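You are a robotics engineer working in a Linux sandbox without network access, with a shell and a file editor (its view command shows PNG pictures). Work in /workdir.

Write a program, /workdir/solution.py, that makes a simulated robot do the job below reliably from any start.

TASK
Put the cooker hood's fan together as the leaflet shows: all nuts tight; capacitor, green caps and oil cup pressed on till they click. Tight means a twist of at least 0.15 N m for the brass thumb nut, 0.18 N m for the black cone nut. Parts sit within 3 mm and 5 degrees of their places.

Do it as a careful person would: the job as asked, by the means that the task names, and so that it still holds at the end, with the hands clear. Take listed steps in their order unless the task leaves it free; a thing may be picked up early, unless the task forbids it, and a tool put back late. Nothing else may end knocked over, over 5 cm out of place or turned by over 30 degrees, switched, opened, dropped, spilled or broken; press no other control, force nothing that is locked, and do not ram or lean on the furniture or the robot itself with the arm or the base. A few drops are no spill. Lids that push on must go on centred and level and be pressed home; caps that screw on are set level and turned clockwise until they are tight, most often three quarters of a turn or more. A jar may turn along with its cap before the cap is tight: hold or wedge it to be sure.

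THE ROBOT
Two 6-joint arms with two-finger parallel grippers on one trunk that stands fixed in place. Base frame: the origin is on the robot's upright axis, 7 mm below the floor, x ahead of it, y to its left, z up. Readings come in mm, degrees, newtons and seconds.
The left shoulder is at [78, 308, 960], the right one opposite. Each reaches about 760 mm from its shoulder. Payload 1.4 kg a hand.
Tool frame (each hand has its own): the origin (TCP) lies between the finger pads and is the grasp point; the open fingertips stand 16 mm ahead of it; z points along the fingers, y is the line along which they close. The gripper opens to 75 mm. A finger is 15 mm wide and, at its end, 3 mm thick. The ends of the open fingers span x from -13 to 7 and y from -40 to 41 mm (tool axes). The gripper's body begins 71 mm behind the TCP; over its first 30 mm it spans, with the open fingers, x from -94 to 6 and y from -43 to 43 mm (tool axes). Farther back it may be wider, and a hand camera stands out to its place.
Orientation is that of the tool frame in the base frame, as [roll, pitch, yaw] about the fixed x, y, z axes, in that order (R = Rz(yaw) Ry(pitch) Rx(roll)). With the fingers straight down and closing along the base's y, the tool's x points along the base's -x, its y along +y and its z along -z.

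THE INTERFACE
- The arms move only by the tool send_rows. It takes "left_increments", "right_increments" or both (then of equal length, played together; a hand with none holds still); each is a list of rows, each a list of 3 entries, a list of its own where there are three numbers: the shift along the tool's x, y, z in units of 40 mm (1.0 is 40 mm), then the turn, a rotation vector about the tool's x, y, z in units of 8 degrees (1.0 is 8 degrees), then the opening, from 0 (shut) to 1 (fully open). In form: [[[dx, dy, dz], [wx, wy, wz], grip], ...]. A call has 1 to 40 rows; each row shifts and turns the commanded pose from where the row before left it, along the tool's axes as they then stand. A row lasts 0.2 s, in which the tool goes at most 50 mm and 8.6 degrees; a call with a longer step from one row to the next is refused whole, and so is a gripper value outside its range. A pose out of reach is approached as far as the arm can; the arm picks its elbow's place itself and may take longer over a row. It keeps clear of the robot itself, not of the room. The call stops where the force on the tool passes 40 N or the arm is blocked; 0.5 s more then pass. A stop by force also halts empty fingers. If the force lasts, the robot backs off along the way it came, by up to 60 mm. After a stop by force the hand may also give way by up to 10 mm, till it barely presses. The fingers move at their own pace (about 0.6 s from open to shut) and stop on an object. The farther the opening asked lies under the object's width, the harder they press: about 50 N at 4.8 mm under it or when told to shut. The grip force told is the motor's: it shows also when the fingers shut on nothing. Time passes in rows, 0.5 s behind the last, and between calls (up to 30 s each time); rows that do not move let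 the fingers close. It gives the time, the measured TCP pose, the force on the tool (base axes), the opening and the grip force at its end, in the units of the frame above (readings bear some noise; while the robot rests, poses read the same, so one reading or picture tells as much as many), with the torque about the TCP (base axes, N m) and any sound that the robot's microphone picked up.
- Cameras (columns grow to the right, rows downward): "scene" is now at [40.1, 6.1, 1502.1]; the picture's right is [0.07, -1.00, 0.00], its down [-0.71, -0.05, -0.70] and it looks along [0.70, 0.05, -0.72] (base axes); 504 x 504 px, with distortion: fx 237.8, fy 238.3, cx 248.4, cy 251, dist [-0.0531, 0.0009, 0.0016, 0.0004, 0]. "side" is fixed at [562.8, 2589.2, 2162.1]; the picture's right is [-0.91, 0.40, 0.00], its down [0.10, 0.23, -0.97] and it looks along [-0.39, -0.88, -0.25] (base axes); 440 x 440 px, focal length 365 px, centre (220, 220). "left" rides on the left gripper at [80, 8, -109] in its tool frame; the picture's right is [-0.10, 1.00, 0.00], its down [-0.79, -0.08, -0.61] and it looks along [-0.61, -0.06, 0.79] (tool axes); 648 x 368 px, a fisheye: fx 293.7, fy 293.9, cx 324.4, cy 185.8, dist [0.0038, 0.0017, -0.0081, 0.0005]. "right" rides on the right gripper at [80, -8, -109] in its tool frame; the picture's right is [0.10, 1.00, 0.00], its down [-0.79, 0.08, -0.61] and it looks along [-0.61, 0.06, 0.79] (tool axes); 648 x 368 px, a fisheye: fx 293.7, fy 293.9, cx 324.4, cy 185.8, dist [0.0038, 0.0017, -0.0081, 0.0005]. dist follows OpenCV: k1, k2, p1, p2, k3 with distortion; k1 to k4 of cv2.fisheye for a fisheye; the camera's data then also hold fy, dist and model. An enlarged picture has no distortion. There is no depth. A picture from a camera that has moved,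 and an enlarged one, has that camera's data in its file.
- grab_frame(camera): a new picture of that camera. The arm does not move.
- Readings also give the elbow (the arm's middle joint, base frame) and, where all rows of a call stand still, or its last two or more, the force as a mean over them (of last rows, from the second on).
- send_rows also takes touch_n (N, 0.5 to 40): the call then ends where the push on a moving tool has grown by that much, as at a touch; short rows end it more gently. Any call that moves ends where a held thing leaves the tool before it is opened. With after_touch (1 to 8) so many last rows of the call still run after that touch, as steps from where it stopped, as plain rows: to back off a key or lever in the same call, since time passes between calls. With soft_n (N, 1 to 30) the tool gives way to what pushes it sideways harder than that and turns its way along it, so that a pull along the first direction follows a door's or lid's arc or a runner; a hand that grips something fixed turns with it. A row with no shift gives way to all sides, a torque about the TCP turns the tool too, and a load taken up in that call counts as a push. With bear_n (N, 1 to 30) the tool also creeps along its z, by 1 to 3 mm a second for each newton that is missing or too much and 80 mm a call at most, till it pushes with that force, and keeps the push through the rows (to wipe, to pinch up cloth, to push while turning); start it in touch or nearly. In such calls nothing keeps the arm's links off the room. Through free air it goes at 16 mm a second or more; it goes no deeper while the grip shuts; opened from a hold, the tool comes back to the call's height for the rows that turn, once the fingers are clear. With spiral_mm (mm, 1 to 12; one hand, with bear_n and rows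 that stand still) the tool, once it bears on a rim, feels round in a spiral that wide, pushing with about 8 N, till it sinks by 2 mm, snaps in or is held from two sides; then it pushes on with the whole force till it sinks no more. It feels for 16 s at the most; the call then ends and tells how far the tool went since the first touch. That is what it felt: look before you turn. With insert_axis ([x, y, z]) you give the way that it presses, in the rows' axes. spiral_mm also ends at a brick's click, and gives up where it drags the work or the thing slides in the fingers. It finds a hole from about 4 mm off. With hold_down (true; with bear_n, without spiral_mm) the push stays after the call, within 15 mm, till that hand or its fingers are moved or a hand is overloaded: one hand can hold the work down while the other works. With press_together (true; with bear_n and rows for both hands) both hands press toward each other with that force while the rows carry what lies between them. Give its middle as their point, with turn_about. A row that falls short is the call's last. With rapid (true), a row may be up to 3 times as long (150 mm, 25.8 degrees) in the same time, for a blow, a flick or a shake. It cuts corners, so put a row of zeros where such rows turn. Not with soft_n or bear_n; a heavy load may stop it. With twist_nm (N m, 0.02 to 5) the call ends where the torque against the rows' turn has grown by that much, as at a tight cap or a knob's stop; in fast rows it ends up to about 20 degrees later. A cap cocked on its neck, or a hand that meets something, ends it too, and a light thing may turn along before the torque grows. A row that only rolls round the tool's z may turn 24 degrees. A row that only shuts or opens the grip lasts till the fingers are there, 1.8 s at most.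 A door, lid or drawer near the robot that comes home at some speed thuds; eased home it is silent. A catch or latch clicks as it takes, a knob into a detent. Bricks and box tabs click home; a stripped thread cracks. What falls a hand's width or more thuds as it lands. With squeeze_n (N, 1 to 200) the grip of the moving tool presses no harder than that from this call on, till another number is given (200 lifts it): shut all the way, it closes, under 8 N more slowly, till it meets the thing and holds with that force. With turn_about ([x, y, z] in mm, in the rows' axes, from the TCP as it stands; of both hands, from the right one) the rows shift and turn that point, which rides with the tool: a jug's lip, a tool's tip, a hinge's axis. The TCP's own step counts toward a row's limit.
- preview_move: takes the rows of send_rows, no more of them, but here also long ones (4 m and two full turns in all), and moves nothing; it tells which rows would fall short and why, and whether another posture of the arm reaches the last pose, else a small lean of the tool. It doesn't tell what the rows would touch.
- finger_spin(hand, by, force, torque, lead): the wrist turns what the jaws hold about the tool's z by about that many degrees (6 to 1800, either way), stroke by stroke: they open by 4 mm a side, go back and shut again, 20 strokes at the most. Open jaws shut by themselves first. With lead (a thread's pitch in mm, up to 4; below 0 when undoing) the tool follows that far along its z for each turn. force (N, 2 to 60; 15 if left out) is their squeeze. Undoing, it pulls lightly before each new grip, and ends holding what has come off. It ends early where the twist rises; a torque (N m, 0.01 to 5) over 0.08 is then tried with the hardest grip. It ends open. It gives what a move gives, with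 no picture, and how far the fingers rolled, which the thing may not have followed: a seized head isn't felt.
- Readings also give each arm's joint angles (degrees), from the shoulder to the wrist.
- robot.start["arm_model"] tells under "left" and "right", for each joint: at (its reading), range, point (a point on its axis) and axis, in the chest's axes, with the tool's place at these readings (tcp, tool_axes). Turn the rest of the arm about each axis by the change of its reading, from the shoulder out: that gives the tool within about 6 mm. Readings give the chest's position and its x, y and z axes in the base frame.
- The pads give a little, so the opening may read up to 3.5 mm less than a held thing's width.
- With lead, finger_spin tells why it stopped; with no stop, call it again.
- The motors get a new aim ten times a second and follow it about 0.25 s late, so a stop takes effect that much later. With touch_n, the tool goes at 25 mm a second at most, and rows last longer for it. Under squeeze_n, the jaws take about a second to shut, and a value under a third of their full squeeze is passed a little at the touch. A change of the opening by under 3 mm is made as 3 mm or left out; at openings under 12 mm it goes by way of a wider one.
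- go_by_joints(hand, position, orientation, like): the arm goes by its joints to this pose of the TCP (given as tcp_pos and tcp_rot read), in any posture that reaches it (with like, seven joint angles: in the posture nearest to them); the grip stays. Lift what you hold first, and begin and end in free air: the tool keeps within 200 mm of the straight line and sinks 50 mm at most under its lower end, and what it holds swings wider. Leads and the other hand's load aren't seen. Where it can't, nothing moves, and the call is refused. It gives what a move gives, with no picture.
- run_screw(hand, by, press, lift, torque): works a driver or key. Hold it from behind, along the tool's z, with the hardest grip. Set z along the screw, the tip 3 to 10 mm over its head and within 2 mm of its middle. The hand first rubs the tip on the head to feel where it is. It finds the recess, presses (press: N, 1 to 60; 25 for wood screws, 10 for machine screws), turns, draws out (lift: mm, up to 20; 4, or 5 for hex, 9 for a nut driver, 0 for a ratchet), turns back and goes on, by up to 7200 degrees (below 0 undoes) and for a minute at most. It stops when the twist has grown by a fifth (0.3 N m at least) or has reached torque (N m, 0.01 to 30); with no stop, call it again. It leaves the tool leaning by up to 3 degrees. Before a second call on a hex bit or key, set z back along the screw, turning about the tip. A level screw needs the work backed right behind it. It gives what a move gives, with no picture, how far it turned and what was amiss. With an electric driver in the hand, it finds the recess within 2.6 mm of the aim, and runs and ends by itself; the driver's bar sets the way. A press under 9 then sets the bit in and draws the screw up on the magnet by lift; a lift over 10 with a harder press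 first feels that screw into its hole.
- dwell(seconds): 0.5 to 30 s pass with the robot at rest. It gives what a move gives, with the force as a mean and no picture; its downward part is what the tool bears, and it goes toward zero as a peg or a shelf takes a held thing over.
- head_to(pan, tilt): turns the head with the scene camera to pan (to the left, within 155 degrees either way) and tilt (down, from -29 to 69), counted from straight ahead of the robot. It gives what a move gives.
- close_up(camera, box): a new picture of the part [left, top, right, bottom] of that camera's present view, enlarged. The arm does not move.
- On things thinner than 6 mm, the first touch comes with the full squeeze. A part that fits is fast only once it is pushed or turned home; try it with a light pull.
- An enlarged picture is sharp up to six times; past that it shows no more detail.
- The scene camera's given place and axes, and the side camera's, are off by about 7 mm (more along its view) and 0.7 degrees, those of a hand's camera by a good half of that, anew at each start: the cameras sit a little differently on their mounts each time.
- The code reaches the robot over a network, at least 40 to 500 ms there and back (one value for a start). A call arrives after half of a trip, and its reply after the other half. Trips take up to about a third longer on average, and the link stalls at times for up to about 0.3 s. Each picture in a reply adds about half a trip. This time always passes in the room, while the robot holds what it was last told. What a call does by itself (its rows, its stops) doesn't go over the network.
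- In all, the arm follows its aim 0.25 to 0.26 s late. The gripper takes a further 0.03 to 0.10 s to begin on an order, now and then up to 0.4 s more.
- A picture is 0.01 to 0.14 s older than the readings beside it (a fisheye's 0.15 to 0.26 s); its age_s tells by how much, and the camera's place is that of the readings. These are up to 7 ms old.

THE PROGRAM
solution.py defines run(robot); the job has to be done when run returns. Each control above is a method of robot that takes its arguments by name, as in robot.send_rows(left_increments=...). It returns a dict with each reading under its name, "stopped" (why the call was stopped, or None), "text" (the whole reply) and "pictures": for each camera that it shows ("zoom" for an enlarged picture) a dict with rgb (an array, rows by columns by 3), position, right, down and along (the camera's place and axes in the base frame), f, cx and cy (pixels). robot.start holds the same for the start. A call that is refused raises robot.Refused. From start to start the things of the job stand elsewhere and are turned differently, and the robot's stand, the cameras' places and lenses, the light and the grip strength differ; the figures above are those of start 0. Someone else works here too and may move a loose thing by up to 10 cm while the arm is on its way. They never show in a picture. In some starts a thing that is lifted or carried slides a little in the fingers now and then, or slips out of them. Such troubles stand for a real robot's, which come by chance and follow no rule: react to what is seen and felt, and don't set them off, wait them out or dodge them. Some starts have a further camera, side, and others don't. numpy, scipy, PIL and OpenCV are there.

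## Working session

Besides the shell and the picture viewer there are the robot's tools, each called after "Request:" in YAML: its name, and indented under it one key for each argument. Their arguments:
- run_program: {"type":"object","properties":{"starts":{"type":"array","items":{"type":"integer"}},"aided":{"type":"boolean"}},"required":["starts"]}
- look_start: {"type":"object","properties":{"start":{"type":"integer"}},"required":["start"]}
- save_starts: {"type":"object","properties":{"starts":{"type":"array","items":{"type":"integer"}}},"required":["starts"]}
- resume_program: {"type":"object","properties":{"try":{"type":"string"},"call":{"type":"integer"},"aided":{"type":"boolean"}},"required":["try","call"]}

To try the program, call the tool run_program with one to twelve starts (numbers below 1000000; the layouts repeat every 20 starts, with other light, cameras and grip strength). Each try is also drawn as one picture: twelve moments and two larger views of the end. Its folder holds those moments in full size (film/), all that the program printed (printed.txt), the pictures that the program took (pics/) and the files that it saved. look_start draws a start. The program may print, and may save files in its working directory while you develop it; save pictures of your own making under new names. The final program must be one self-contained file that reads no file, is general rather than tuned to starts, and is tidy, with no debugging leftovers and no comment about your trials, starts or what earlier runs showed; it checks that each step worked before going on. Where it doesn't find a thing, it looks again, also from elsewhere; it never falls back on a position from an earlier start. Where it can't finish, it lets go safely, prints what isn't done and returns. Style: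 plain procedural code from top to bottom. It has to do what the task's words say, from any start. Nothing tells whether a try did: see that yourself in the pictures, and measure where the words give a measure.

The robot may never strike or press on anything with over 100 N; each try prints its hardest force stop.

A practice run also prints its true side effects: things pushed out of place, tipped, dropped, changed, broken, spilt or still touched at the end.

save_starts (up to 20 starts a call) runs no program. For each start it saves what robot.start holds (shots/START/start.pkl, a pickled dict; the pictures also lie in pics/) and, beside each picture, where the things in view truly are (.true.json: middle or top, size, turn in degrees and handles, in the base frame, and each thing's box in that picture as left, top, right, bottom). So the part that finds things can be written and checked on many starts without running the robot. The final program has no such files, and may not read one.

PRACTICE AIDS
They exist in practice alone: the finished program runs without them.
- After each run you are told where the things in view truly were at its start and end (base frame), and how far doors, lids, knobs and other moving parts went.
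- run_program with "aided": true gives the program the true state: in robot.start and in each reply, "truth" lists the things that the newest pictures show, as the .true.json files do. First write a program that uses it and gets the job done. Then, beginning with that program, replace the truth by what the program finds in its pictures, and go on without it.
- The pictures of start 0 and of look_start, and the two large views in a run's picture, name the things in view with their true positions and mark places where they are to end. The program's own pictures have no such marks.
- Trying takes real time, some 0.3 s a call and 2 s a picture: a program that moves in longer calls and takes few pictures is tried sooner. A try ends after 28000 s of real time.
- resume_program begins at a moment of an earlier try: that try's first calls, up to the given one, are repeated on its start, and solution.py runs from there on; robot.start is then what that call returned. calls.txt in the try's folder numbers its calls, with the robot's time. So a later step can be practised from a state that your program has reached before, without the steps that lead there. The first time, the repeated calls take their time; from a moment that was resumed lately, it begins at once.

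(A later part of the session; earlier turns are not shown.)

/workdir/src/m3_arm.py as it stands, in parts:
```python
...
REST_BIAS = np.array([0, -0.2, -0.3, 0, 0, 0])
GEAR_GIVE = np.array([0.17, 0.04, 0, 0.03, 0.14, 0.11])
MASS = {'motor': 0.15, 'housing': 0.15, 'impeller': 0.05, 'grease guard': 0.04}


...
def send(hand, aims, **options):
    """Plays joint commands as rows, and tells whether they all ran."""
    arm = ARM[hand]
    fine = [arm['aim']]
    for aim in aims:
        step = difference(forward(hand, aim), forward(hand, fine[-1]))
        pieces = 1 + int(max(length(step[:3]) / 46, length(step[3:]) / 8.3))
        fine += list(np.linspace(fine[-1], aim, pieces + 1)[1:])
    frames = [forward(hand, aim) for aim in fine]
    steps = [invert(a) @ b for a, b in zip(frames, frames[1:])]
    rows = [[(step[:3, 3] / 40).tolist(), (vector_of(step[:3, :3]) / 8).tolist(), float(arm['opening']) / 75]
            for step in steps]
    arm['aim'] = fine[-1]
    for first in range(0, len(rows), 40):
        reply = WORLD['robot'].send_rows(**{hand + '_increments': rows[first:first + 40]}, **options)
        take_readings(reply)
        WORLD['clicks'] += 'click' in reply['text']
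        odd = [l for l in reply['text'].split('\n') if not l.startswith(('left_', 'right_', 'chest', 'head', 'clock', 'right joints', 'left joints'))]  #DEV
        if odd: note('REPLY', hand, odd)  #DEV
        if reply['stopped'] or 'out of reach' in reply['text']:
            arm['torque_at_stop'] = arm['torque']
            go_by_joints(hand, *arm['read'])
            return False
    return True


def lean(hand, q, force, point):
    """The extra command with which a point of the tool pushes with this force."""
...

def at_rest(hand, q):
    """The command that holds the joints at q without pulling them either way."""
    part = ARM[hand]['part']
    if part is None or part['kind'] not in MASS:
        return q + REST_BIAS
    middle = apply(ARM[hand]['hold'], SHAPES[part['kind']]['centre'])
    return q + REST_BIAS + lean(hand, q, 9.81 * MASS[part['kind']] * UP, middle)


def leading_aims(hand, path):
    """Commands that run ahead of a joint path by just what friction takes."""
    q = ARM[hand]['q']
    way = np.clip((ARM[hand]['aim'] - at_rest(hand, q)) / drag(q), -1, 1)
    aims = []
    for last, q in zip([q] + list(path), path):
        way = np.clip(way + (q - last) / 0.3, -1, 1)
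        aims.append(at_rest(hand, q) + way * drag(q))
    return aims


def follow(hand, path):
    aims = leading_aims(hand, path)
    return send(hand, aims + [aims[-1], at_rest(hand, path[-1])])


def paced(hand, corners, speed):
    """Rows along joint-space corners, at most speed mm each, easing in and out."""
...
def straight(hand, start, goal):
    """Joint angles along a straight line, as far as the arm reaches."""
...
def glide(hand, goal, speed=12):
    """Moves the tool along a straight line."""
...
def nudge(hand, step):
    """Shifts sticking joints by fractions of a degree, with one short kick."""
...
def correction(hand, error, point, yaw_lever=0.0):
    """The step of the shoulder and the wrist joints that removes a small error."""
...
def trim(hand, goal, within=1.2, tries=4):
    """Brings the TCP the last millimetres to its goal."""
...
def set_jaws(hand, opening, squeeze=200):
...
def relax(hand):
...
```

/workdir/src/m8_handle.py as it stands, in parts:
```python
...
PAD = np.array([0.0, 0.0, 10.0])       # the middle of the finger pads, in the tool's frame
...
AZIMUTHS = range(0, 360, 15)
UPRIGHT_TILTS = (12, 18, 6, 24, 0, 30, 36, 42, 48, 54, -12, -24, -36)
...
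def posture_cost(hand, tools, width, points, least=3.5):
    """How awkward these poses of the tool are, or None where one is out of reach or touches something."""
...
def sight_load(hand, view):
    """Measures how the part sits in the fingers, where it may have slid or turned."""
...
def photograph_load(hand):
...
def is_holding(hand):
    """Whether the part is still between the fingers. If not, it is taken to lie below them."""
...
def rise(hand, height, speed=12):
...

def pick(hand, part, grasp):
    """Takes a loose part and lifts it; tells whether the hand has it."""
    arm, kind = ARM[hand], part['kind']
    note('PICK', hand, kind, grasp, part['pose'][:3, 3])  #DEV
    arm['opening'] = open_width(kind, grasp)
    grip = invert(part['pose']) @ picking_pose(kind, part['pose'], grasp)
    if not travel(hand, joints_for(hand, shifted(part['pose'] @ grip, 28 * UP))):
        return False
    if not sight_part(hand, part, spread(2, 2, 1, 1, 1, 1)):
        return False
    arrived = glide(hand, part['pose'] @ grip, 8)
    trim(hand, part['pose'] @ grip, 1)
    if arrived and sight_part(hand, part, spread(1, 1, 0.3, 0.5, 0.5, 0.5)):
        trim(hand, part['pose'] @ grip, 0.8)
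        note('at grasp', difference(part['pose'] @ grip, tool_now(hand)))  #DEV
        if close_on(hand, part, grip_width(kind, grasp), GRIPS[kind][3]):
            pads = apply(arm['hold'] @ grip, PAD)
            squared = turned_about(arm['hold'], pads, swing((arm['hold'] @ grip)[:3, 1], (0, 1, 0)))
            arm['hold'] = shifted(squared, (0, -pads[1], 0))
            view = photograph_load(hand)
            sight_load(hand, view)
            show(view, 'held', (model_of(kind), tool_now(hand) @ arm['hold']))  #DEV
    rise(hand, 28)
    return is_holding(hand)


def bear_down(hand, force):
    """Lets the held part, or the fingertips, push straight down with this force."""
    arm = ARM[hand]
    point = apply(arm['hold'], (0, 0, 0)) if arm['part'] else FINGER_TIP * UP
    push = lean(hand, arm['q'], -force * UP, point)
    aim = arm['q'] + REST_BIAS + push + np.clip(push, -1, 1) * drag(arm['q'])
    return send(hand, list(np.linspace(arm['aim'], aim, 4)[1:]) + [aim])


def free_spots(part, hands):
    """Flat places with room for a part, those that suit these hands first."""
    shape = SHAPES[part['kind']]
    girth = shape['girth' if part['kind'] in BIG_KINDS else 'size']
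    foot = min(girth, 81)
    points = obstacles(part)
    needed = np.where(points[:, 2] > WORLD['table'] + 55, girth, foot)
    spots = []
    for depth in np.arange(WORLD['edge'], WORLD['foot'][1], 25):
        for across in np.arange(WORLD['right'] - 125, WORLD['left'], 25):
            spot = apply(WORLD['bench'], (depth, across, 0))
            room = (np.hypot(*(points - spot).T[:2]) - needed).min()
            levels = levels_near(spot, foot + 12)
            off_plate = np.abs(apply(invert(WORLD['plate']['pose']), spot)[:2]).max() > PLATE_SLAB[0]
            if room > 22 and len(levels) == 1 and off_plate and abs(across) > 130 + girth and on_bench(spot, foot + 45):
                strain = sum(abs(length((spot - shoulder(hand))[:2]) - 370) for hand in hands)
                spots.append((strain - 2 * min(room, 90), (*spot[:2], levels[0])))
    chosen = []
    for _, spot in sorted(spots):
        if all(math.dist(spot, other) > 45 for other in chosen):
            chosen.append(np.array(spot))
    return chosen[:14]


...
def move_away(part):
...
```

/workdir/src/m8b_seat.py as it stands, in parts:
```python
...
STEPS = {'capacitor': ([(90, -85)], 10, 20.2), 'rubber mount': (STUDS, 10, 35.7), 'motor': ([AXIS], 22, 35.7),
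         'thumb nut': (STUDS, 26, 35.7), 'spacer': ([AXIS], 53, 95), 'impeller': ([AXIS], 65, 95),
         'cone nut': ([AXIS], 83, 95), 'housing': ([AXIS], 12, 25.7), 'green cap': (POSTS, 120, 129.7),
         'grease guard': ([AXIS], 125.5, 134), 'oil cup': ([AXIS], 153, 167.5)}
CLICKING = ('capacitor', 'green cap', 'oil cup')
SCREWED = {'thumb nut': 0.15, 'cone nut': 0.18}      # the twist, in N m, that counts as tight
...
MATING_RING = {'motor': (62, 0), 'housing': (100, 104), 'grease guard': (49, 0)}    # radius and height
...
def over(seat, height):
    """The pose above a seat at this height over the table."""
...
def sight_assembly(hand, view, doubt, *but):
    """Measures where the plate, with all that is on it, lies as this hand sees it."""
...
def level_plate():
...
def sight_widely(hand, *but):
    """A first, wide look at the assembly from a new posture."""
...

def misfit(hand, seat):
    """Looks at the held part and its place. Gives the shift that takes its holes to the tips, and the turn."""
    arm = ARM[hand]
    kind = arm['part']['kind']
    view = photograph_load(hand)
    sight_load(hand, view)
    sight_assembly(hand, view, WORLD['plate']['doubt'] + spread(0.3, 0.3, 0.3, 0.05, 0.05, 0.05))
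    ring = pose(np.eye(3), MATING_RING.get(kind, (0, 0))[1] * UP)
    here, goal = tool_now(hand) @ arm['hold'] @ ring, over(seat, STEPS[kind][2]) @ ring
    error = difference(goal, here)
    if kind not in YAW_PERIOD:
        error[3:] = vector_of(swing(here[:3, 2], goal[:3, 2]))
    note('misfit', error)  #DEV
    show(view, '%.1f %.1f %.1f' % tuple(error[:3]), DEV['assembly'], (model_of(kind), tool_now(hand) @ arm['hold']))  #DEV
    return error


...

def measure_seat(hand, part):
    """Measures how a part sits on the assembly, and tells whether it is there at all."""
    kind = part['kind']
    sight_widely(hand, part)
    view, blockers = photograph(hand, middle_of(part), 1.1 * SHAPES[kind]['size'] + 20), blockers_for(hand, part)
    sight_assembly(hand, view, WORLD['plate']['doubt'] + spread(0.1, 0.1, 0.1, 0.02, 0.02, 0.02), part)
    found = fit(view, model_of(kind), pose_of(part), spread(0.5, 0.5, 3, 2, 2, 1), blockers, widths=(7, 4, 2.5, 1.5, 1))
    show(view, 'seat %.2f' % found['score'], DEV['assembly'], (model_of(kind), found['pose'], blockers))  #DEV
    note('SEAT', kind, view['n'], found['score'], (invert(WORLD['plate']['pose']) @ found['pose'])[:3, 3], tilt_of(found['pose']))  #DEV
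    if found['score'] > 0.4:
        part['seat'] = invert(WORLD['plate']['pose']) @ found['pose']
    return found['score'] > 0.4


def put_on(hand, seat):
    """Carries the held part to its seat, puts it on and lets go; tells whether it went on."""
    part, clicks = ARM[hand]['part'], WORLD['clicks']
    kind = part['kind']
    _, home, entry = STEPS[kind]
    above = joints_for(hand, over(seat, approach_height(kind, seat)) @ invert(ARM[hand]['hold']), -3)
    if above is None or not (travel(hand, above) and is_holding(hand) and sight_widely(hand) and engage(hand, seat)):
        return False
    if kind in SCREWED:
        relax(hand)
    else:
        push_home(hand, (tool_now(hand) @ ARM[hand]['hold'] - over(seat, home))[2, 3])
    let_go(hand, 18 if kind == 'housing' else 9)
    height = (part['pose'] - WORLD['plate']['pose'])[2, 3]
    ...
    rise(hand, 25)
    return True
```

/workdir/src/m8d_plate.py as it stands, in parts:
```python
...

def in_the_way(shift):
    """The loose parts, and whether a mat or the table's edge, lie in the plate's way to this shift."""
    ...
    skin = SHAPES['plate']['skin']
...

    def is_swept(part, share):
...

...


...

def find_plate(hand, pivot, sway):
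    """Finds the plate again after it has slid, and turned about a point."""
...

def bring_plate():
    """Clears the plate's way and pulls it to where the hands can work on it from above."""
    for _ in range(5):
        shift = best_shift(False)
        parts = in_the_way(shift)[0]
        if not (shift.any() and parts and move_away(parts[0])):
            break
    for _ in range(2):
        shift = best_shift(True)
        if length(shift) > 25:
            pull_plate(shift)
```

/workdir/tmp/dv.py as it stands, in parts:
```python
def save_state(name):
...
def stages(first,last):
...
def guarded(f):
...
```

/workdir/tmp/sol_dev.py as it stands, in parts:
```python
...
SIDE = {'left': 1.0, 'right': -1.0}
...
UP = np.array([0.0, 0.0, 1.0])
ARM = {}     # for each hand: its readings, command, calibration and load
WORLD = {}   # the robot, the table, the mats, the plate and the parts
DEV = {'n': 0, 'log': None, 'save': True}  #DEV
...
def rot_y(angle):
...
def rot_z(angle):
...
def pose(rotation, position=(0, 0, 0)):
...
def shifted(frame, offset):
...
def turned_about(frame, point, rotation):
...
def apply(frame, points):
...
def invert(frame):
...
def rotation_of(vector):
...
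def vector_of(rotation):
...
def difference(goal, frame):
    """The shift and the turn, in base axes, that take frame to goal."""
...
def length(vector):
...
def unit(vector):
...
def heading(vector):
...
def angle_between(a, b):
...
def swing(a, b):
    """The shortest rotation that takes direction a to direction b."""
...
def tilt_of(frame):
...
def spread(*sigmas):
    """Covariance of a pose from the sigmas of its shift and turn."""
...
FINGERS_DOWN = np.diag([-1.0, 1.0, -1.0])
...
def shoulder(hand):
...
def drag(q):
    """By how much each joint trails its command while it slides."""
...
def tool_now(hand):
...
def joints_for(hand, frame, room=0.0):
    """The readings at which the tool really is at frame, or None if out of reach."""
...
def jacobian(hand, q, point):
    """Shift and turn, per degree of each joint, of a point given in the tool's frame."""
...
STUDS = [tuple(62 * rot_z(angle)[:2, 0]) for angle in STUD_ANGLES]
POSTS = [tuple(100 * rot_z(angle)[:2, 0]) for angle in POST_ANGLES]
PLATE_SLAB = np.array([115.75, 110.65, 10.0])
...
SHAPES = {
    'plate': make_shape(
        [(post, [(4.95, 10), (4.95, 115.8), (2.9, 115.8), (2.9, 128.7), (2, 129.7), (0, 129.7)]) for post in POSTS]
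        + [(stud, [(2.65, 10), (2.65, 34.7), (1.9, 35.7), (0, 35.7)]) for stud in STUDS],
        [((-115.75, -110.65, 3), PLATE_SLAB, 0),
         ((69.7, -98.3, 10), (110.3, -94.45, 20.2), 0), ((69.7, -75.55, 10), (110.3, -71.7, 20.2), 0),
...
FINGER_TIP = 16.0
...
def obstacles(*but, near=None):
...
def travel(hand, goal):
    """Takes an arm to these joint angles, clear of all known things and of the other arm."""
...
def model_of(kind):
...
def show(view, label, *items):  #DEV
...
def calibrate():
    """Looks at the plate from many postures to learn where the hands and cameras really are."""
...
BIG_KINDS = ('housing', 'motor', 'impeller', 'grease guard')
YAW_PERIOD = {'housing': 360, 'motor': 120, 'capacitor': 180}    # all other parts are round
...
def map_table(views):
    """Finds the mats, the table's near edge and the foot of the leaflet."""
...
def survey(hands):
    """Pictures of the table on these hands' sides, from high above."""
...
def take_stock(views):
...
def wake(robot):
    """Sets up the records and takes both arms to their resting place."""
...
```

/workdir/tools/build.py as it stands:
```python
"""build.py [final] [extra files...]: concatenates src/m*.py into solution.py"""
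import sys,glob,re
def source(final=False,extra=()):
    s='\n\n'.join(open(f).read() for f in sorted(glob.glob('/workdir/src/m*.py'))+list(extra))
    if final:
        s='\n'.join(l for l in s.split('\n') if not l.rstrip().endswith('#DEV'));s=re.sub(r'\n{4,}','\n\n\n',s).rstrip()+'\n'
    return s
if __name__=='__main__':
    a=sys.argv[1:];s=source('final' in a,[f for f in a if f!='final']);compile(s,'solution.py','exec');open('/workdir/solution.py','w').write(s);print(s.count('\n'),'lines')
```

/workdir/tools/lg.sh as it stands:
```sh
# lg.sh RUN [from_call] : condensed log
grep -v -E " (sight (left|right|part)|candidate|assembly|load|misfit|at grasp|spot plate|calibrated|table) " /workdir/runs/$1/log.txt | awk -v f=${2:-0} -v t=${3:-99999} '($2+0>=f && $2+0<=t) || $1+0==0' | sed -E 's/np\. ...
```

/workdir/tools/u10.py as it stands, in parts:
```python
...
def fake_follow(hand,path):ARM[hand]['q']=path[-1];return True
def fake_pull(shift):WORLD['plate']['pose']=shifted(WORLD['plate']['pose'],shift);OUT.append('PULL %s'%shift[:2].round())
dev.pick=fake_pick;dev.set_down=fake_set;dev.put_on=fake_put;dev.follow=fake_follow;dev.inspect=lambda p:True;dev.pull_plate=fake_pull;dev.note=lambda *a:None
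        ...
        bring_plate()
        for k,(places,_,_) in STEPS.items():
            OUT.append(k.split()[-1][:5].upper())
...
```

View /tmp/a.jpg

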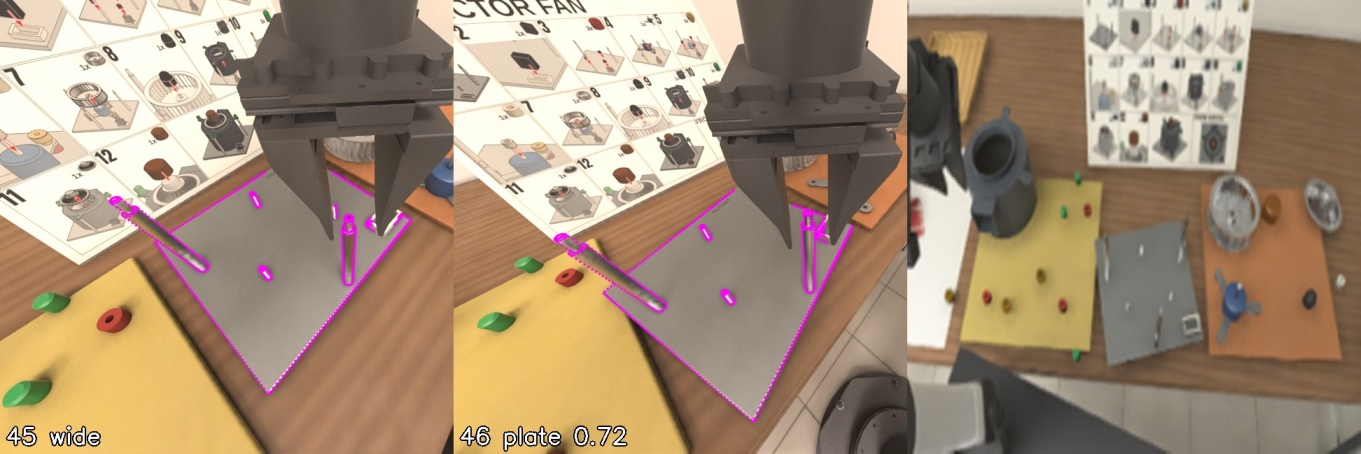

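```bash
cd /workdir
python3 - <<'EOF'
p='src/m3_arm.py';s=open(p).read()
s=s.replace("MASS = {'motor': 0.15, 'housing': 0.15, 'impeller': 0.05, 'grease guard': 0.04}\n","")
a=s.index("def at_rest");b=s.index("def leading_aims")
s=s[:a]+'''def sag_per_newton(hand, q):
    return lean(hand, q, UP, apply(ARM[hand]['hold'], SHAPES[ARM[hand]['part']['kind']]['centre']))


def at_rest(hand, q):
    """The command that holds the joints, and the load, at q without pulling them either way."""
    part = ARM[hand]['part']
    return q + REST_BIAS + (part.get('weight', 0) * sag_per_newton(hand, q) if part else 0)


'''+s[b:]
s=s.replace("""    return send(hand, aims + [aims[-1], at_rest(hand, path[-1])])""","""    done = send(hand, aims + [aims[-1], at_rest(hand, path[-1])])  #DEV
    if ARM[hand]['part'] and 'weight' in ARM[hand]['part']: note('residual', path[-1] - ARM[hand]['q'], sag_per_newton(hand, path[-1]))  #DEV
    return done  #DEV
    return send(hand, aims + [aims[-1], at_rest(hand, path[-1])])""")
s=s.replace("            arm['torque_at_stop'] = arm['torque']\n","")
open(p,'w').write(s)

p='src/m8_handle.py';s=open(p).read()
s=s.replace("""    rise(hand, 28)
    return is_holding(hand)
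""","""    lift(hand, 28)
    return is_holding(hand)
""")
s=s.replace("def pick(hand, part, grasp):",'''def lift(hand, height):
    """Raises the hand, and learns a big part's weight from how far the arm falls short."""
    part, goal = ARM[hand]['part'], shifted(tool_now(hand), height * UP)
    wanted = joints_for(hand, goal, -2.5)
    for _ in range(3):
        glide(hand, goal)
        if wanted is None or part is None or part['kind'] not in BIG_KINDS:
            break
        sag = sag_per_newton(hand, wanted)
        extra = sag @ (wanted - ARM[hand]['q']) / (sag @ sag)
        part['weight'] = min(max(part.get('weight', 0) + extra, 0), 10)
        note('weight', part['weight'], wanted - ARM[hand]['q'], sag)  #DEV
        if extra < 1.5:
            break


def pick(hand, part, grasp):''')
a=s.index("def bear_down");b=s.index("def free_spots")
s=s[:a]+'''def push(hand, *forces):
    """Lets the held part, or the fingertips, push with these forces in turn."""
    arm = ARM[hand]
    point = apply(arm['hold'], (0, 0, 0)) if arm['part'] else FINGER_TIP * UP
    aims = [arm['aim']]
    for force in forces:
        strain = lean(hand, arm['q'], force, point)
        aim = at_rest(hand, arm['q']) + strain + np.clip(strain, -1, 1) * drag(arm['q'])
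        aims += list(np.linspace(aims[-1], aim, 4)[1:]) + [aim]
    return send(hand, aims[1:])


'''+s[b:]
open(p,'w').write(s)

p='src/m8d_plate.py';s=open(p).read()
a=s.index("def in_the_way");b=s.index("def find_plate")
s=s[:a]+'''def plate_track(handle, shift):
    """The poses through which the plate goes, turning as it trails, when this point of it is pulled."""
    frames = [WORLD['plate']['pose']]
    for _ in range(3):
        lever = frames[-1][:3, :2] @ handle
        turn = rot_z(math.degrees(np.cross(lever, shift / 3)[2] / (lever @ lever + 125 ** 2)))
        frames.append(shifted(turned_about(frames[-1], frames[-1][:3, 3] + lever, turn), shift / 3))
    return frames[1:]


def in_the_way(frames):
    """The loose parts that the plate would sweep on this track."""
    def is_near(part, frame, margin):
        points = apply(invert(frame) @ part['pose'], SHAPES[part['kind']]['skin'])
        return (np.abs(points) < PLATE_SLAB + margin)[:, :2].all(axis=1).any()

    return [part for part in WORLD['parts'] if any(is_near(part, *at) for at in zip(frames, (4, 8, 12)))]


def plate_cost(frame):
    """How badly the plate lies there: far from the arms, askew, or close to a mat or the table's edge."""
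    skin = SHAPES['plate']['skin']
    rim = apply(frame, skin[skin[:, 2] < 5])
    gaps = [(np.abs(apply(invert(mat), rim)) - corner)[:, :2].max(axis=1).min() for mat, corner in WORLD['mats']]
    gaps.append(apply(invert(WORLD['bench']), rim)[:, 0].min() - WORLD['edge'])
    askew = (heading((invert(WORLD['bench']) @ frame)[:3, 0]) + 45) % 90 - 45
    strain = sum(max(0, length((frame[:3, 3] - shoulder(hand))[:2]) - 410) ** 2 for hand in SIDE) / 200
    return strain + sum(max(0, 18 - gap) ** 2 for gap in gaps) / 2 + askew ** 2 / 10


def handle_grasp(handle, shift):
    """The best hand and pose of the tool, as low as can be, for a pull on a post or stud; or None."""
    options = []
    for height in (32, 45, 60) if handle in POSTS else (24,):
        point = apply(WORLD['plate']['pose'], (*handle, height))
        others, own = obstacles(WORLD['plate'], near=point), obstacles(near=point)
        for hand, azimuth, tilt in itertools.product(SIDE, AZIMUTHS, UPRIGHT_TILTS):
            axes = rot_z(azimuth) @ rot_y(-tilt) @ FINGERS_DOWN
            tools = [pose(axes, point - axes @ (PAD + back * UP)) for back in (0, 20, 40)]
            taking = posture_cost(hand, tools, 30, own, 6)
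            leaving = taking and posture_cost(hand, [shifted(tool, shift) for tool in tools], 30, others, 6)
            if leaving:
                options.append((taking + leaving + height + 0.3 * abs(tilt - 36), hand, tools[0]))
    return min(options, key=lambda option: option[0])[1:] if options else None


def pull_plate(handle, shift):
    """Slides the plate by one of its posts or studs; tells whether a hand could get at that."""
    plate, grasp = WORLD['plate'], handle_grasp(handle, shift)
    if grasp is None:
        return False
    hand, tool = grasp
    grip, backward = invert(plate['pose']) @ tool, pose(np.eye(3), -40 * UP)
    note('PULL', hand, grip[:3, 3], 180 - tilt_of(tool), shift, difference(plate_track(handle, shift)[-1], plate['pose'])); before = plate['pose']  #DEV
    ARM[hand]['opening'] = 30
    if not (travel(hand, joints_for(hand, tool @ backward)) and sight_widely(hand)):
        return False
    glide(hand, plate['pose'] @ grip)
    trim(hand, plate['pose'] @ grip)
    set_jaws(hand, 0)
    start = tool_now(hand)
    path = paced(hand, [ARM[hand]['q']] + straight(hand, start, shifted(start, shift)), 7)
    send(hand, [aim + lean(hand, q, 5 * unit(shift), PAD) for q, aim in zip(path, leading_aims(hand, path))])
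    relax(hand)
    plate['pose'] = plate_track(handle, (tool_now(hand) - start)[:3, 3] * (1, 1, 0))[-1]
    set_jaws(hand, 30)
    glide(hand, tool_now(hand) @ backward)
    find_plate(hand, apply(plate['pose'], (*handle, 0)), 6)
    note('pulled', difference(plate['pose'], before))  #DEV
    return True


'''+s[b:]
a=s.index("def bring_plate")
s=s[:a]+'''def bring_plate():
    """Clears the plate's way and pulls it to where the hands can work on it from above."""
    shifts = [WORLD['bench'][:3, :2] @ (-depth, across) for depth in range(0, 121, 15) for across in range(-24, 25, 8)]
    stuck, barred = [], []
    for _ in range(10):
        level_plate()
        frame = WORLD['plate']['pose']
        pulls = [(plate_cost(frame) - 22, None, None, [])]
        for handle, shift in itertools.product(set(POSTS + STUDS) - set(barred), shifts):
            if shift.any() and angle_between(frame[:3, :2] @ handle, shift) < 70:
                track = plate_track(handle, shift)
                parts = in_the_way(track)
                cost = plate_cost(track[-1]) + 0.05 * length(shift) + sum(25 + 999 * (id(part) in stuck) for part in parts)
                pulls.append((cost, handle, shift, parts))
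        _, handle, shift, parts = min(pulls, key=lambda pull: pull[0])
        if handle is None:
            break
        if parts:
            stuck += [] if move_away(parts[0]) else [id(parts[0])]
        elif not pull_plate(handle, shift):
            barred.append(handle)
'''
open(p,'w').write(s)

p='src/m8b_seat.py';s=open(p).read()
a=s.index("def misfit");b=s.index("def measure_seat")
s=s[:a]+'''def sight_joint(hand, sway=0.4):
    """Looks at the held part and at its place together."""
    view = photograph_load(hand)
    sight_assembly(hand, view, WORLD['plate']['doubt'] + spread(*[sway] * 3, *[sway / 6] * 3))
    sight_load(hand, view)
    show(view, 'joint', DEV['assembly'], (model_of(ARM[hand]['part']['kind']), tool_now(hand) @ ARM[hand]['hold']))  #DEV


def misfit(hand, seat):
    """The shift that takes the held part's holes to the tips that go into them, and the turn."""
    kind = ARM[hand]['part']['kind']
    ring = pose(np.eye(3), MATING_RING.get(kind, (0, 0))[1] * UP)
    here, goal = tool_now(hand) @ ARM[hand]['hold'] @ ring, over(seat, STEPS[kind][2]) @ ring
    error = difference(goal, here)
    if kind not in YAW_PERIOD:
        error[3:] = vector_of(swing(here[:3, 2], goal[:3, 2]))
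    return error


def mating_point(hand):
    """The middle of the held part's holes, in the tool's frame."""
    return apply(ARM[hand]['hold'], MATING_RING.get(ARM[hand]['part']['kind'], (0, 0))[1] * UP)


def shift_load(hand, step, speed=6):
    tool = tool_now(hand)
    return glide(hand, shifted(turned_about(tool, apply(tool, mating_point(hand)), rotation_of(step[3:])), step[:3]), speed)


def aiming_step(hand, seat, offset):
    """By how much a turn of the shoulder joint alone would miss the place, and the joint step that mends it."""
    kind = ARM[hand]['part']['kind']
    radius = MATING_RING.get(kind, (20,))[0]
    error = misfit(hand, seat)
    gap, hover = -error[2], 2.5 + radius * math.radians(length(error[3:5]) + tilt_of(seat))
    arc = jacobian(hand, ARM[hand]['q'], mating_point(hand))[:3, 1]
    error[:3] -= arc * error[2] / arc[2] - offset
    yaw_lever = radius * (kind in YAW_PERIOD)
    step = correction(hand, error, mating_point(hand), yaw_lever)
    step[1] += (hover - gap) / arc[2]
    step[1] *= not -1.8 < step[1] * arc[2] < 1
    return math.hypot(*error[:2], yaw_lever * math.radians(error[5]), max(0, gap - hover - 2.5)), step


def line_up(hand, seat, offset):
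    """Nudges the held part till it hovers in line with its place, as the camera confirms."""
    for look in range(4):
        for _ in range(5):
            miss, step = aiming_step(hand, seat, offset)
            if miss < 0.3 + 0.1 * look:
                break
            nudge(hand, np.clip(step, -2.5, 2.5))
        sight_joint(hand)
        note('lined up', look, aiming_step(hand, seat, offset)[0], misfit(hand, seat))  #DEV
        if aiming_step(hand, seat, offset)[0] < 0.45 + 0.1 * look:
            break


def land(hand, gap):
    """Lowers the part with the shoulder joint alone, so that the other joints keep their aim."""
    arm = ARM[hand]
    rest, shoulder_joint = at_rest(hand, arm['q']), np.eye(6)[1]
    turn = (gap + 2) / -jacobian(hand, arm['q'], mating_point(hand))[2, 1] + 0.8
    send(hand, [rest + shoulder_joint * (drag(arm['q'])[1] + turn * t) for t in np.linspace(0, 1, 8)])


def corner_first(hand, seat):
    """The capacitor's seat, leaned on its corner toward the shoulder, and the two ways into that corner."""
    axes = over(seat, 0)[:3, :2]
    signs = np.where((shoulder(hand) - over(seat, 0)[:3, 3]) @ axes > 0, 1, -1)
    return seat @ pose(rotation_of((-4.2 * signs[1], 2.6 * signs[0], 0))), (axes * signs).T


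def engage(hand, seat):
    """Gets the held part started on its stud, shaft or rim, and tells whether it is."""
    arm = ARM[hand]
    kind = arm['part']['kind']
    seat, ways = corner_first(hand, seat) if kind == 'capacitor' else (seat, np.zeros((2, 3)))
    for attempt in range(5):
        sight_joint(hand)
        for hover in (30, 8, 8):
            error = misfit(hand, seat)
            if -error[2] > hover + 6 or hover == 8 and (length(error[3:5]) > 1.2 or length(error[:2]) > 4):
                shift_load(hand, error + np.r_[hover * UP, 0, 0, 0], 10)
                if -error[2] > hover + 15:
                    sight_widely(hand)
        sight_joint(hand, 0.8)
        if not is_holding(hand) or length(misfit(hand, seat)[3:5]) > 6:
            return False
        line_up(hand, seat, 0.25 * attempt * rot_z(137 * attempt)[:, 0] * (attempt > 1) - 1.3 * ways.sum(axis=0))
        land(hand, -misfit(hand, seat)[2])
        if ways.any():
            note('before slide', misfit(hand, seat))  #DEV
            push(hand, *[np.array(shares) @ ways - 3 * UP for shares in ((3, 0), (0, 3), (3.5, 0.5), (0.5, 3.5))], -6 * UP)
        sight_joint(hand, 1.2)
        error = misfit(hand, seat)
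        note('LANDED', kind, attempt, DEV['n'], error, arm['force'])  #DEV
        if error[2] > (1.3 if kind in SCREWED else 2.5) and length(error[:2]) < 2.5:
            return True
        rise(hand, max(error[2], 0) + 6, 6)
    return False


def push_home(hand, seat):
    """Lowers the held part to its seat and presses it down, till it clicks if it is to click."""
    kind, clicks = ARM[hand]['part']['kind'], WORLD['clicks']
    _, home, entry = STEPS[kind]
    shift_load(hand, misfit(hand, seat) * (0, 0, 1, 1, 1, 0) + np.r_[(home - entry) * UP, 0, 0, 0], 5)
    for force in (8, 14, 20, 26, 31) if kind in CLICKING else (5,):
        push(hand, -force * UP)
        note('bear', force, ARM[hand]['force'], misfit(hand, seat), ARM[hand]['width'])  #DEV
        if WORLD['clicks'] > clicks:
            break
    relax(hand)


'''+s[b:]
s=s.replace("        push_home(hand, (tool_now(hand) @ ARM[hand]['hold'] - over(seat, home))[2, 3])","        push_home(hand, seat)")
s=s.replace("""    _, home, entry = STEPS[kind]
    above =""","""    home = STEPS[kind][1]
    save_state('held%d' % DEV['calls'])  #DEV
    above =""")
open(p,'w').write(s)
EOF
cat > tmp/x.py <<'EOF'
def run(robot):
    def f():
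        wake(robot);calibrate();V=survey(('right','left'));map_table(V);take_stock(V);del V;save_state('stock')
        bring_plate();save_state('plate')
        stages(0,5)
    guarded(f)
EOF
cat >> tmp/dv.py <<'EOF'
_note=note
def note(*w):
    _note(*w)
    if w and w[0]=='==== STEP':DEV['step_at']=DEV['calls']
    if DEV.get('calls',0)-DEV.get('step_at',1e9)>DEV.get('limit',260):
        DEV['step_at']=1e9;raise Exception('dev limit')
EOF
python3 tools/build.py tmp/dv.py tmp/x.py; cd tools; python3 - <<'EOF'
s=open('u10.py').read()
s=s.replace("def fake_pull(shift):WORLD['plate']['pose']=shifted(WORLD['plate']['pose'],shift);OUT.append('PULL %s'%shift[:2].round())",
"""def fake_pull(handle,shift):
    g=handle_grasp(handle,shift)
    if g is None:OUT.append('nopull');return False
    f=plate_track(handle,shift)[-1];OUT.append('PULL %s h%d t%d %s %.0f'%(g[0][0],apply(g[1],PAD)[2]-WORLD['table'],180-tilt_of(g[1]),shift[:2].round(),difference(f,WORLD['plate']['pose'])[5]));WORLD['plate']['pose']=f;return True""")
s=s.replace("for k,(places,_,_) in STEPS.items():","for k,(places,_,_) in ({} if os.environ.get('PULL') else STEPS).items():")
open('u10.py','w').write(s)
EOF
PULL=1 python3 u10.py 0 1 2 3 4 5 6 7 8 9
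```

```text
2178 lines
0 [467.  52.] 2s PULL r h32 t48 [-87. -34.] 6
1 [441.  36.] 2s PULL r h32 t48 [-104.  -23.] 2
2 [457. 127.] 3s PULL r h32 t48 [-89. -19.] 3 PULL r h32 t48 [  1. -16.] -1
3 [409.  -8.] 2s PULL l h32 t48 [-105.    8.] -3
4 [414. 188.] 3s l-138 v103 PULL r h32 t48 [-84. -35.] 4
5 [360.  59.] 1s PULL l h24 t36 [-73. -20.] 1
6 [402.  77.] 2s PULL r h32 t48 [-114.  -38.] 2
7 [463. -70.] 1s PULL l h32 t48 [-106.   -7.] 5
8 [442. 149.] 1s PULL r h32 t48 [-91. -19.] -2
9 [446.  93.] 2s PULL r h32 t48 [-87. -34.] 6
```

```bash
cd /workdir; sed -i 's/stages(0,5)/stages(0,16)/' tmp/x.py; python3 tools/build.py tmp/dv.py tmp/x.py
```

```text
2178 lines
```

Request:
run_program:
  starts: [9,6,0,3]

```text
start 9: the program ran to its end; ended at 580 s after 372 calls; force stops 0; side effects: hf capacitor is still touched; picture: runs/026_start9/film.png
truly, at the start (base frame, mm): fan back plate middle [541.0, 111.0, 799.0], turned -90.0 degrees; fan motor middle [466.0, -127.0, 780.0], turned 175.0 degrees; rubber mount middle [481.0, 274.0, 750.0], turned 2.0 degrees; rubber mount middle [627.0, 320.0, 750.0], turned 33.0 degrees; rubber mount middle [369.0, 365.0, 750.0], turned -85.0 degrees; white shaft spacer middle [395.0, -361.0, 740.0], turned 28.0 degrees; fan impeller middle [639.0, -119.0, 765.0], turned -86.0 degrees; fan housing middle [517.0, 486.0, 805.0], turned -97.0 degrees; grease guard middle [661.0, -324.0, 765.0], turned -145.0 degrees; brass thumb nut middle [364.0, 419.0, 753.0], turned -85.0 degrees; brass thumb nut middle [359.0, 471.0, 753.0], turned -85.0 degrees; brass thumb nut middle [348.0, 589.0, 743.0], turned -74.0 degrees; black cone nut middle [385.0, -254.0, 749.0], turned -118.0 degrees; green push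 cap middle [539.0, 317.0, 753.0], turned -95.0 degrees; green push cap middle [320.0, 385.0, 743.0], turned -125.0 degrees; green push cap middle [338.0, 239.0, 743.0], turned 159.0 degrees
truly, at the end (base frame, mm): fan back plate middle [451.0, 83.0, 799.0], turned -88.0 degrees; fan motor middle [466.0, -127.0, 780.0], turned 175.0 degrees; rubber mount middle [481.0, 274.0, 750.0], turned 2.0 degrees; rubber mount middle [627.0, 320.0, 750.0], turned 33.0 degrees; rubber mount middle [369.0, 365.0, 750.0], turned -85.0 degrees; white shaft spacer middle [395.0, -361.0, 740.0], turned 28.0 degrees; fan impeller middle [639.0, -119.0, 765.0], turned -86.0 degrees; fan housing middle [517.0, 486.0, 805.0], turned -97.0 degrees; grease guard middle [661.0, -324.0, 765.0], turned -145.0 degrees; brass thumb nut middle [364.0, 419.0, 753.0], turned -85.0 degrees; brass thumb nut middle [359.0, 471.0, 753.0], turned -85.0 degrees; brass thumb nut middle [348.0, 589.0, 743.0], turned -74.0 degrees; black cone nut middle [385.0, -254.0, 749.0], turned -118.0 degrees; green push cap middle [539.0, 317.0, 753.0], turned -95.0 degrees; green push cap middle [320.0, 385.0, 743.0], turned -125.0 degrees; green push cap middle [338.0, 239.0, 743.0], turned 159.0 degrees
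FAILED

start 6: the program ran to its end; ended at 618 s after 404 calls; force stops 0; side effects: hf capacitor is still touched; picture: runs/026_start6/film.png
truly, at the start (base frame, mm): fan back plate middle [511.0, 121.0, 799.0], turned -76.0 degrees; fan motor middle [456.0, -117.0, 781.0], turned -166.0 degrees; rubber mount middle [513.0, 301.0, 750.0], turned -32.0 degrees; rubber mount middle [325.0, 294.0, 750.0], turned 155.0 degrees; rubber mount middle [281.0, 481.0, 750.0], turned 30.0 degrees; white shaft spacer middle [585.0, -364.0, 740.0], turned 141.0 degrees; fan impeller middle [613.0, -70.0, 765.0], turned -74.0 degrees; fan housing middle [474.0, 523.0, 805.0], turned 101.0 degrees; grease guard middle [722.0, -310.0, 762.0], turned -110.0 degrees; brass thumb nut middle [256.0, 577.0, 743.0], turned 87.0 degrees; brass thumb nut middle [282.0, 425.0, 753.0], turned -48.0 degrees; brass thumb nut middle [355.0, 365.0, 753.0], turned 156.0 degrees; black cone nut middle [518.0, -283.0, 759.0], turned 15.0 degrees; green push cap middle [262.0, 234.0, 743.0], turned 159.0 degrees; green push cap middle [566.0, 349.0, 753.0], turned -141.0 degrees; green push cap middle [488.0, 359.0, 753.0], turned 142.0 degrees
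truly, at the end (base frame, mm): fan back plate middle [405.0, 84.0, 799.0], turned -74.0 degrees; fan motor middle [456.0, -118.0, 781.0], turned -166.0 degrees; rubber mount middle [513.0, 301.0, 750.0], turned -32.0 degrees; rubber mount middle [325.0, 294.0, 750.0], turned 155.0 degrees; rubber mount middle [281.0, 481.0, 750.0], turned 30.0 degrees; white shaft spacer middle [585.0, -364.0, 740.0], turned 141.0 degrees; fan impeller middle [613.0, -70.0, 765.0], turned -74.0 degrees; fan housing middle [474.0, 523.0, 805.0], turned 101.0 degrees; grease guard middle [721.0, -310.0, 762.0], turned -110.0 degrees; brass thumb nut middle [256.0, 577.0, 743.0], turned 87.0 degrees; brass thumb nut middle [282.0, 425.0, 753.0], turned -48.0 degrees; brass thumb nut middle [355.0, 365.0, 753.0], turned 156.0 degrees; black cone nut middle [518.0, -283.0, 759.0], turned 15.0 degrees; green push cap middle [262.0, 234.0, 743.0], turned 159.0 degrees; green push cap middle [566.0, 349.0, 753.0], turned -141.0 degrees; green push cap middle [488.0, 359.0, 753.0], turned 142.0 degrees
FAILED

start 0: the program ran to its end; ended at 1259 s after 782 calls; force stops 0; side effects: none; picture: runs/026_start0/film.png
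truly, at the start (base frame, mm): fan back plate middle [544.0, 72.0, 812.0], turned -88.0 degrees; fan motor middle [473.0, -179.0, 794.0], turned -84.0 degrees; rubber mount middle [342.0, 222.0, 753.0], turned -1.0 degrees; rubber mount middle [308.0, 516.0, 753.0], turned 102.0 degrees; rubber mount middle [396.0, 344.0, 763.0], turned 98.0 degrees; white shaft spacer middle [420.0, -320.0, 763.0], turned -28.0 degrees; fan impeller middle [618.0, -148.0, 778.0], turned 107.0 degrees; fan housing middle [526.0, 424.0, 818.0], turned -84.0 degrees; grease guard middle [686.0, -360.0, 778.0], turned -135.0 degrees; brass thumb nut middle [357.0, 481.0, 766.0], turned -172.0 degrees; brass thumb nut middle [444.0, 562.0, 756.0], turned -107.0 degrees; brass thumb nut middle [380.0, 442.0, 766.0], turned 92.0 degrees; black cone nut middle [416.0, -430.0, 767.0], turned -109.0 degrees; green push cap middle [408.0, 195.0, 755.0], turned 5.0 degrees; green push cap middle [638.0, 298.0, 766.0], turned -145.0 degrees; green push cap middle [320.0, 377.0, 756.0], turned 121.0 degrees
truly, at the end (base frame, mm): fan back plate middle [459.0, 41.0, 812.0], turned -84.0 degrees; fan motor middle [474.0, 42.0, 808.0], turned -84.0 degrees; rubber mount middle [423.0, 90.0, 765.0], turned -28.0 degrees; rubber mount middle [520.0, 47.0, 765.0], turned 75.0 degrees; rubber mount middle [433.0, -16.0, 765.0], turned 55.0 degrees; white shaft spacer middle [458.0, 40.0, 811.0], turned 40.0 degrees; fan impeller middle [459.0, 40.0, 838.0], turned 116.0 degrees; fan housing middle [526.0, 424.0, 818.0], turned -84.0 degrees; grease guard middle [686.0, -360.0, 778.0], turned -135.0 degrees; brass thumb nut middle [520.0, 47.0, 790.0], turned 148.0 degrees; brass thumb nut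 middle [434.0, -16.0, 790.0], turned 154.0 degrees; brass thumb nut middle [422.0, 91.0, 790.0], turned -48.0 degrees; black cone nut middle [416.0, -430.0, 767.0], turned -109.0 degrees; green push cap middle [408.0, 195.0, 755.0], turned 5.0 degrees; green push cap middle [638.0, 298.0, 766.0], turned -145.0 degrees; green push cap middle [320.0, 377.0, 756.0], turned 121.0 degrees
FAILED

start 3: the program ran to its end; ended at 539 s after 385 calls; force stops 0; side effects: hf capacitor is still touched; picture: runs/026_start3/film.png
truly, at the start (base frame, mm): fan back plate middle [517.0, -14.0, 814.0], turned -86.0 degrees; fan motor middle [366.0, -259.0, 796.0], turned 54.0 degrees; rubber mount middle [314.0, 131.0, 758.0], turned -85.0 degrees; rubber mount middle [494.0, 131.0, 765.0], turned 179.0 degrees; rubber mount middle [433.0, 464.0, 755.0], turned 95.0 degrees; white shaft spacer middle [578.0, -346.0, 765.0], turned 101.0 degrees; fan impeller middle [585.0, -257.0, 780.0], turned -90.0 degrees; fan housing middle [513.0, 323.0, 820.0], turned -88.0 degrees; grease guard middle [682.0, -461.0, 777.0], turned 36.0 degrees; brass thumb nut middle [343.0, 275.0, 768.0], turned -24.0 degrees; brass thumb nut middle [387.0, 481.0, 758.0], turned 109.0 degrees; brass thumb nut middle [324.0, 345.0, 768.0], turned -129.0 degrees; black cone nut middle [411.0, -518.0, 768.0], turned -64.0 degrees; green push cap middle [359.0, 174.0, 768.0], turned 123.0 degrees; green push cap middle [605.0, 174.0, 768.0], turned -16.0 degrees; green push cap middle [340.0, 223.0, 768.0], turned -105.0 degrees
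truly, at the end (base frame, mm): fan back plate middle [416.0, -11.0, 814.0], turned -91.0 degrees; fan motor middle [366.0, -259.0, 796.0], turned 54.0 degrees; rubber mount middle [314.0, 131.0, 758.0], turned -85.0 degrees; rubber mount middle [494.0, 131.0, 765.0], turned 179.0 degrees; rubber mount middle [433.0, 464.0, 755.0], turned 95.0 degrees; white shaft spacer middle [578.0, -346.0, 765.0], turned 101.0 degrees; fan impeller middle [585.0, -257.0, 780.0], turned -90.0 degrees; fan housing middle [513.0, 323.0, 820.0], turned -88.0 degrees; grease guard middle [682.0, -461.0, 777.0], turned 36.0 degrees; brass thumb nut middle [343.0, 275.0, 768.0], turned -24.0 degrees; brass thumb nut middle [387.0, 481.0, 758.0], turned 109.0 degrees; brass thumb nut middle [324.0, 345.0, 768.0], turned -129.0 degrees; black cone nut middle [411.0, -518.0, 768.0], turned -64.0 degrees; green push cap middle [359.0, 174.0, 768.0], turned 123.0 degrees; green push cap middle [605.0, 174.0, 768.0], turned -16.0 degrees; green push cap middle [340.0, 223.0, 768.0], turned -105.0 degrees
FAILED
```

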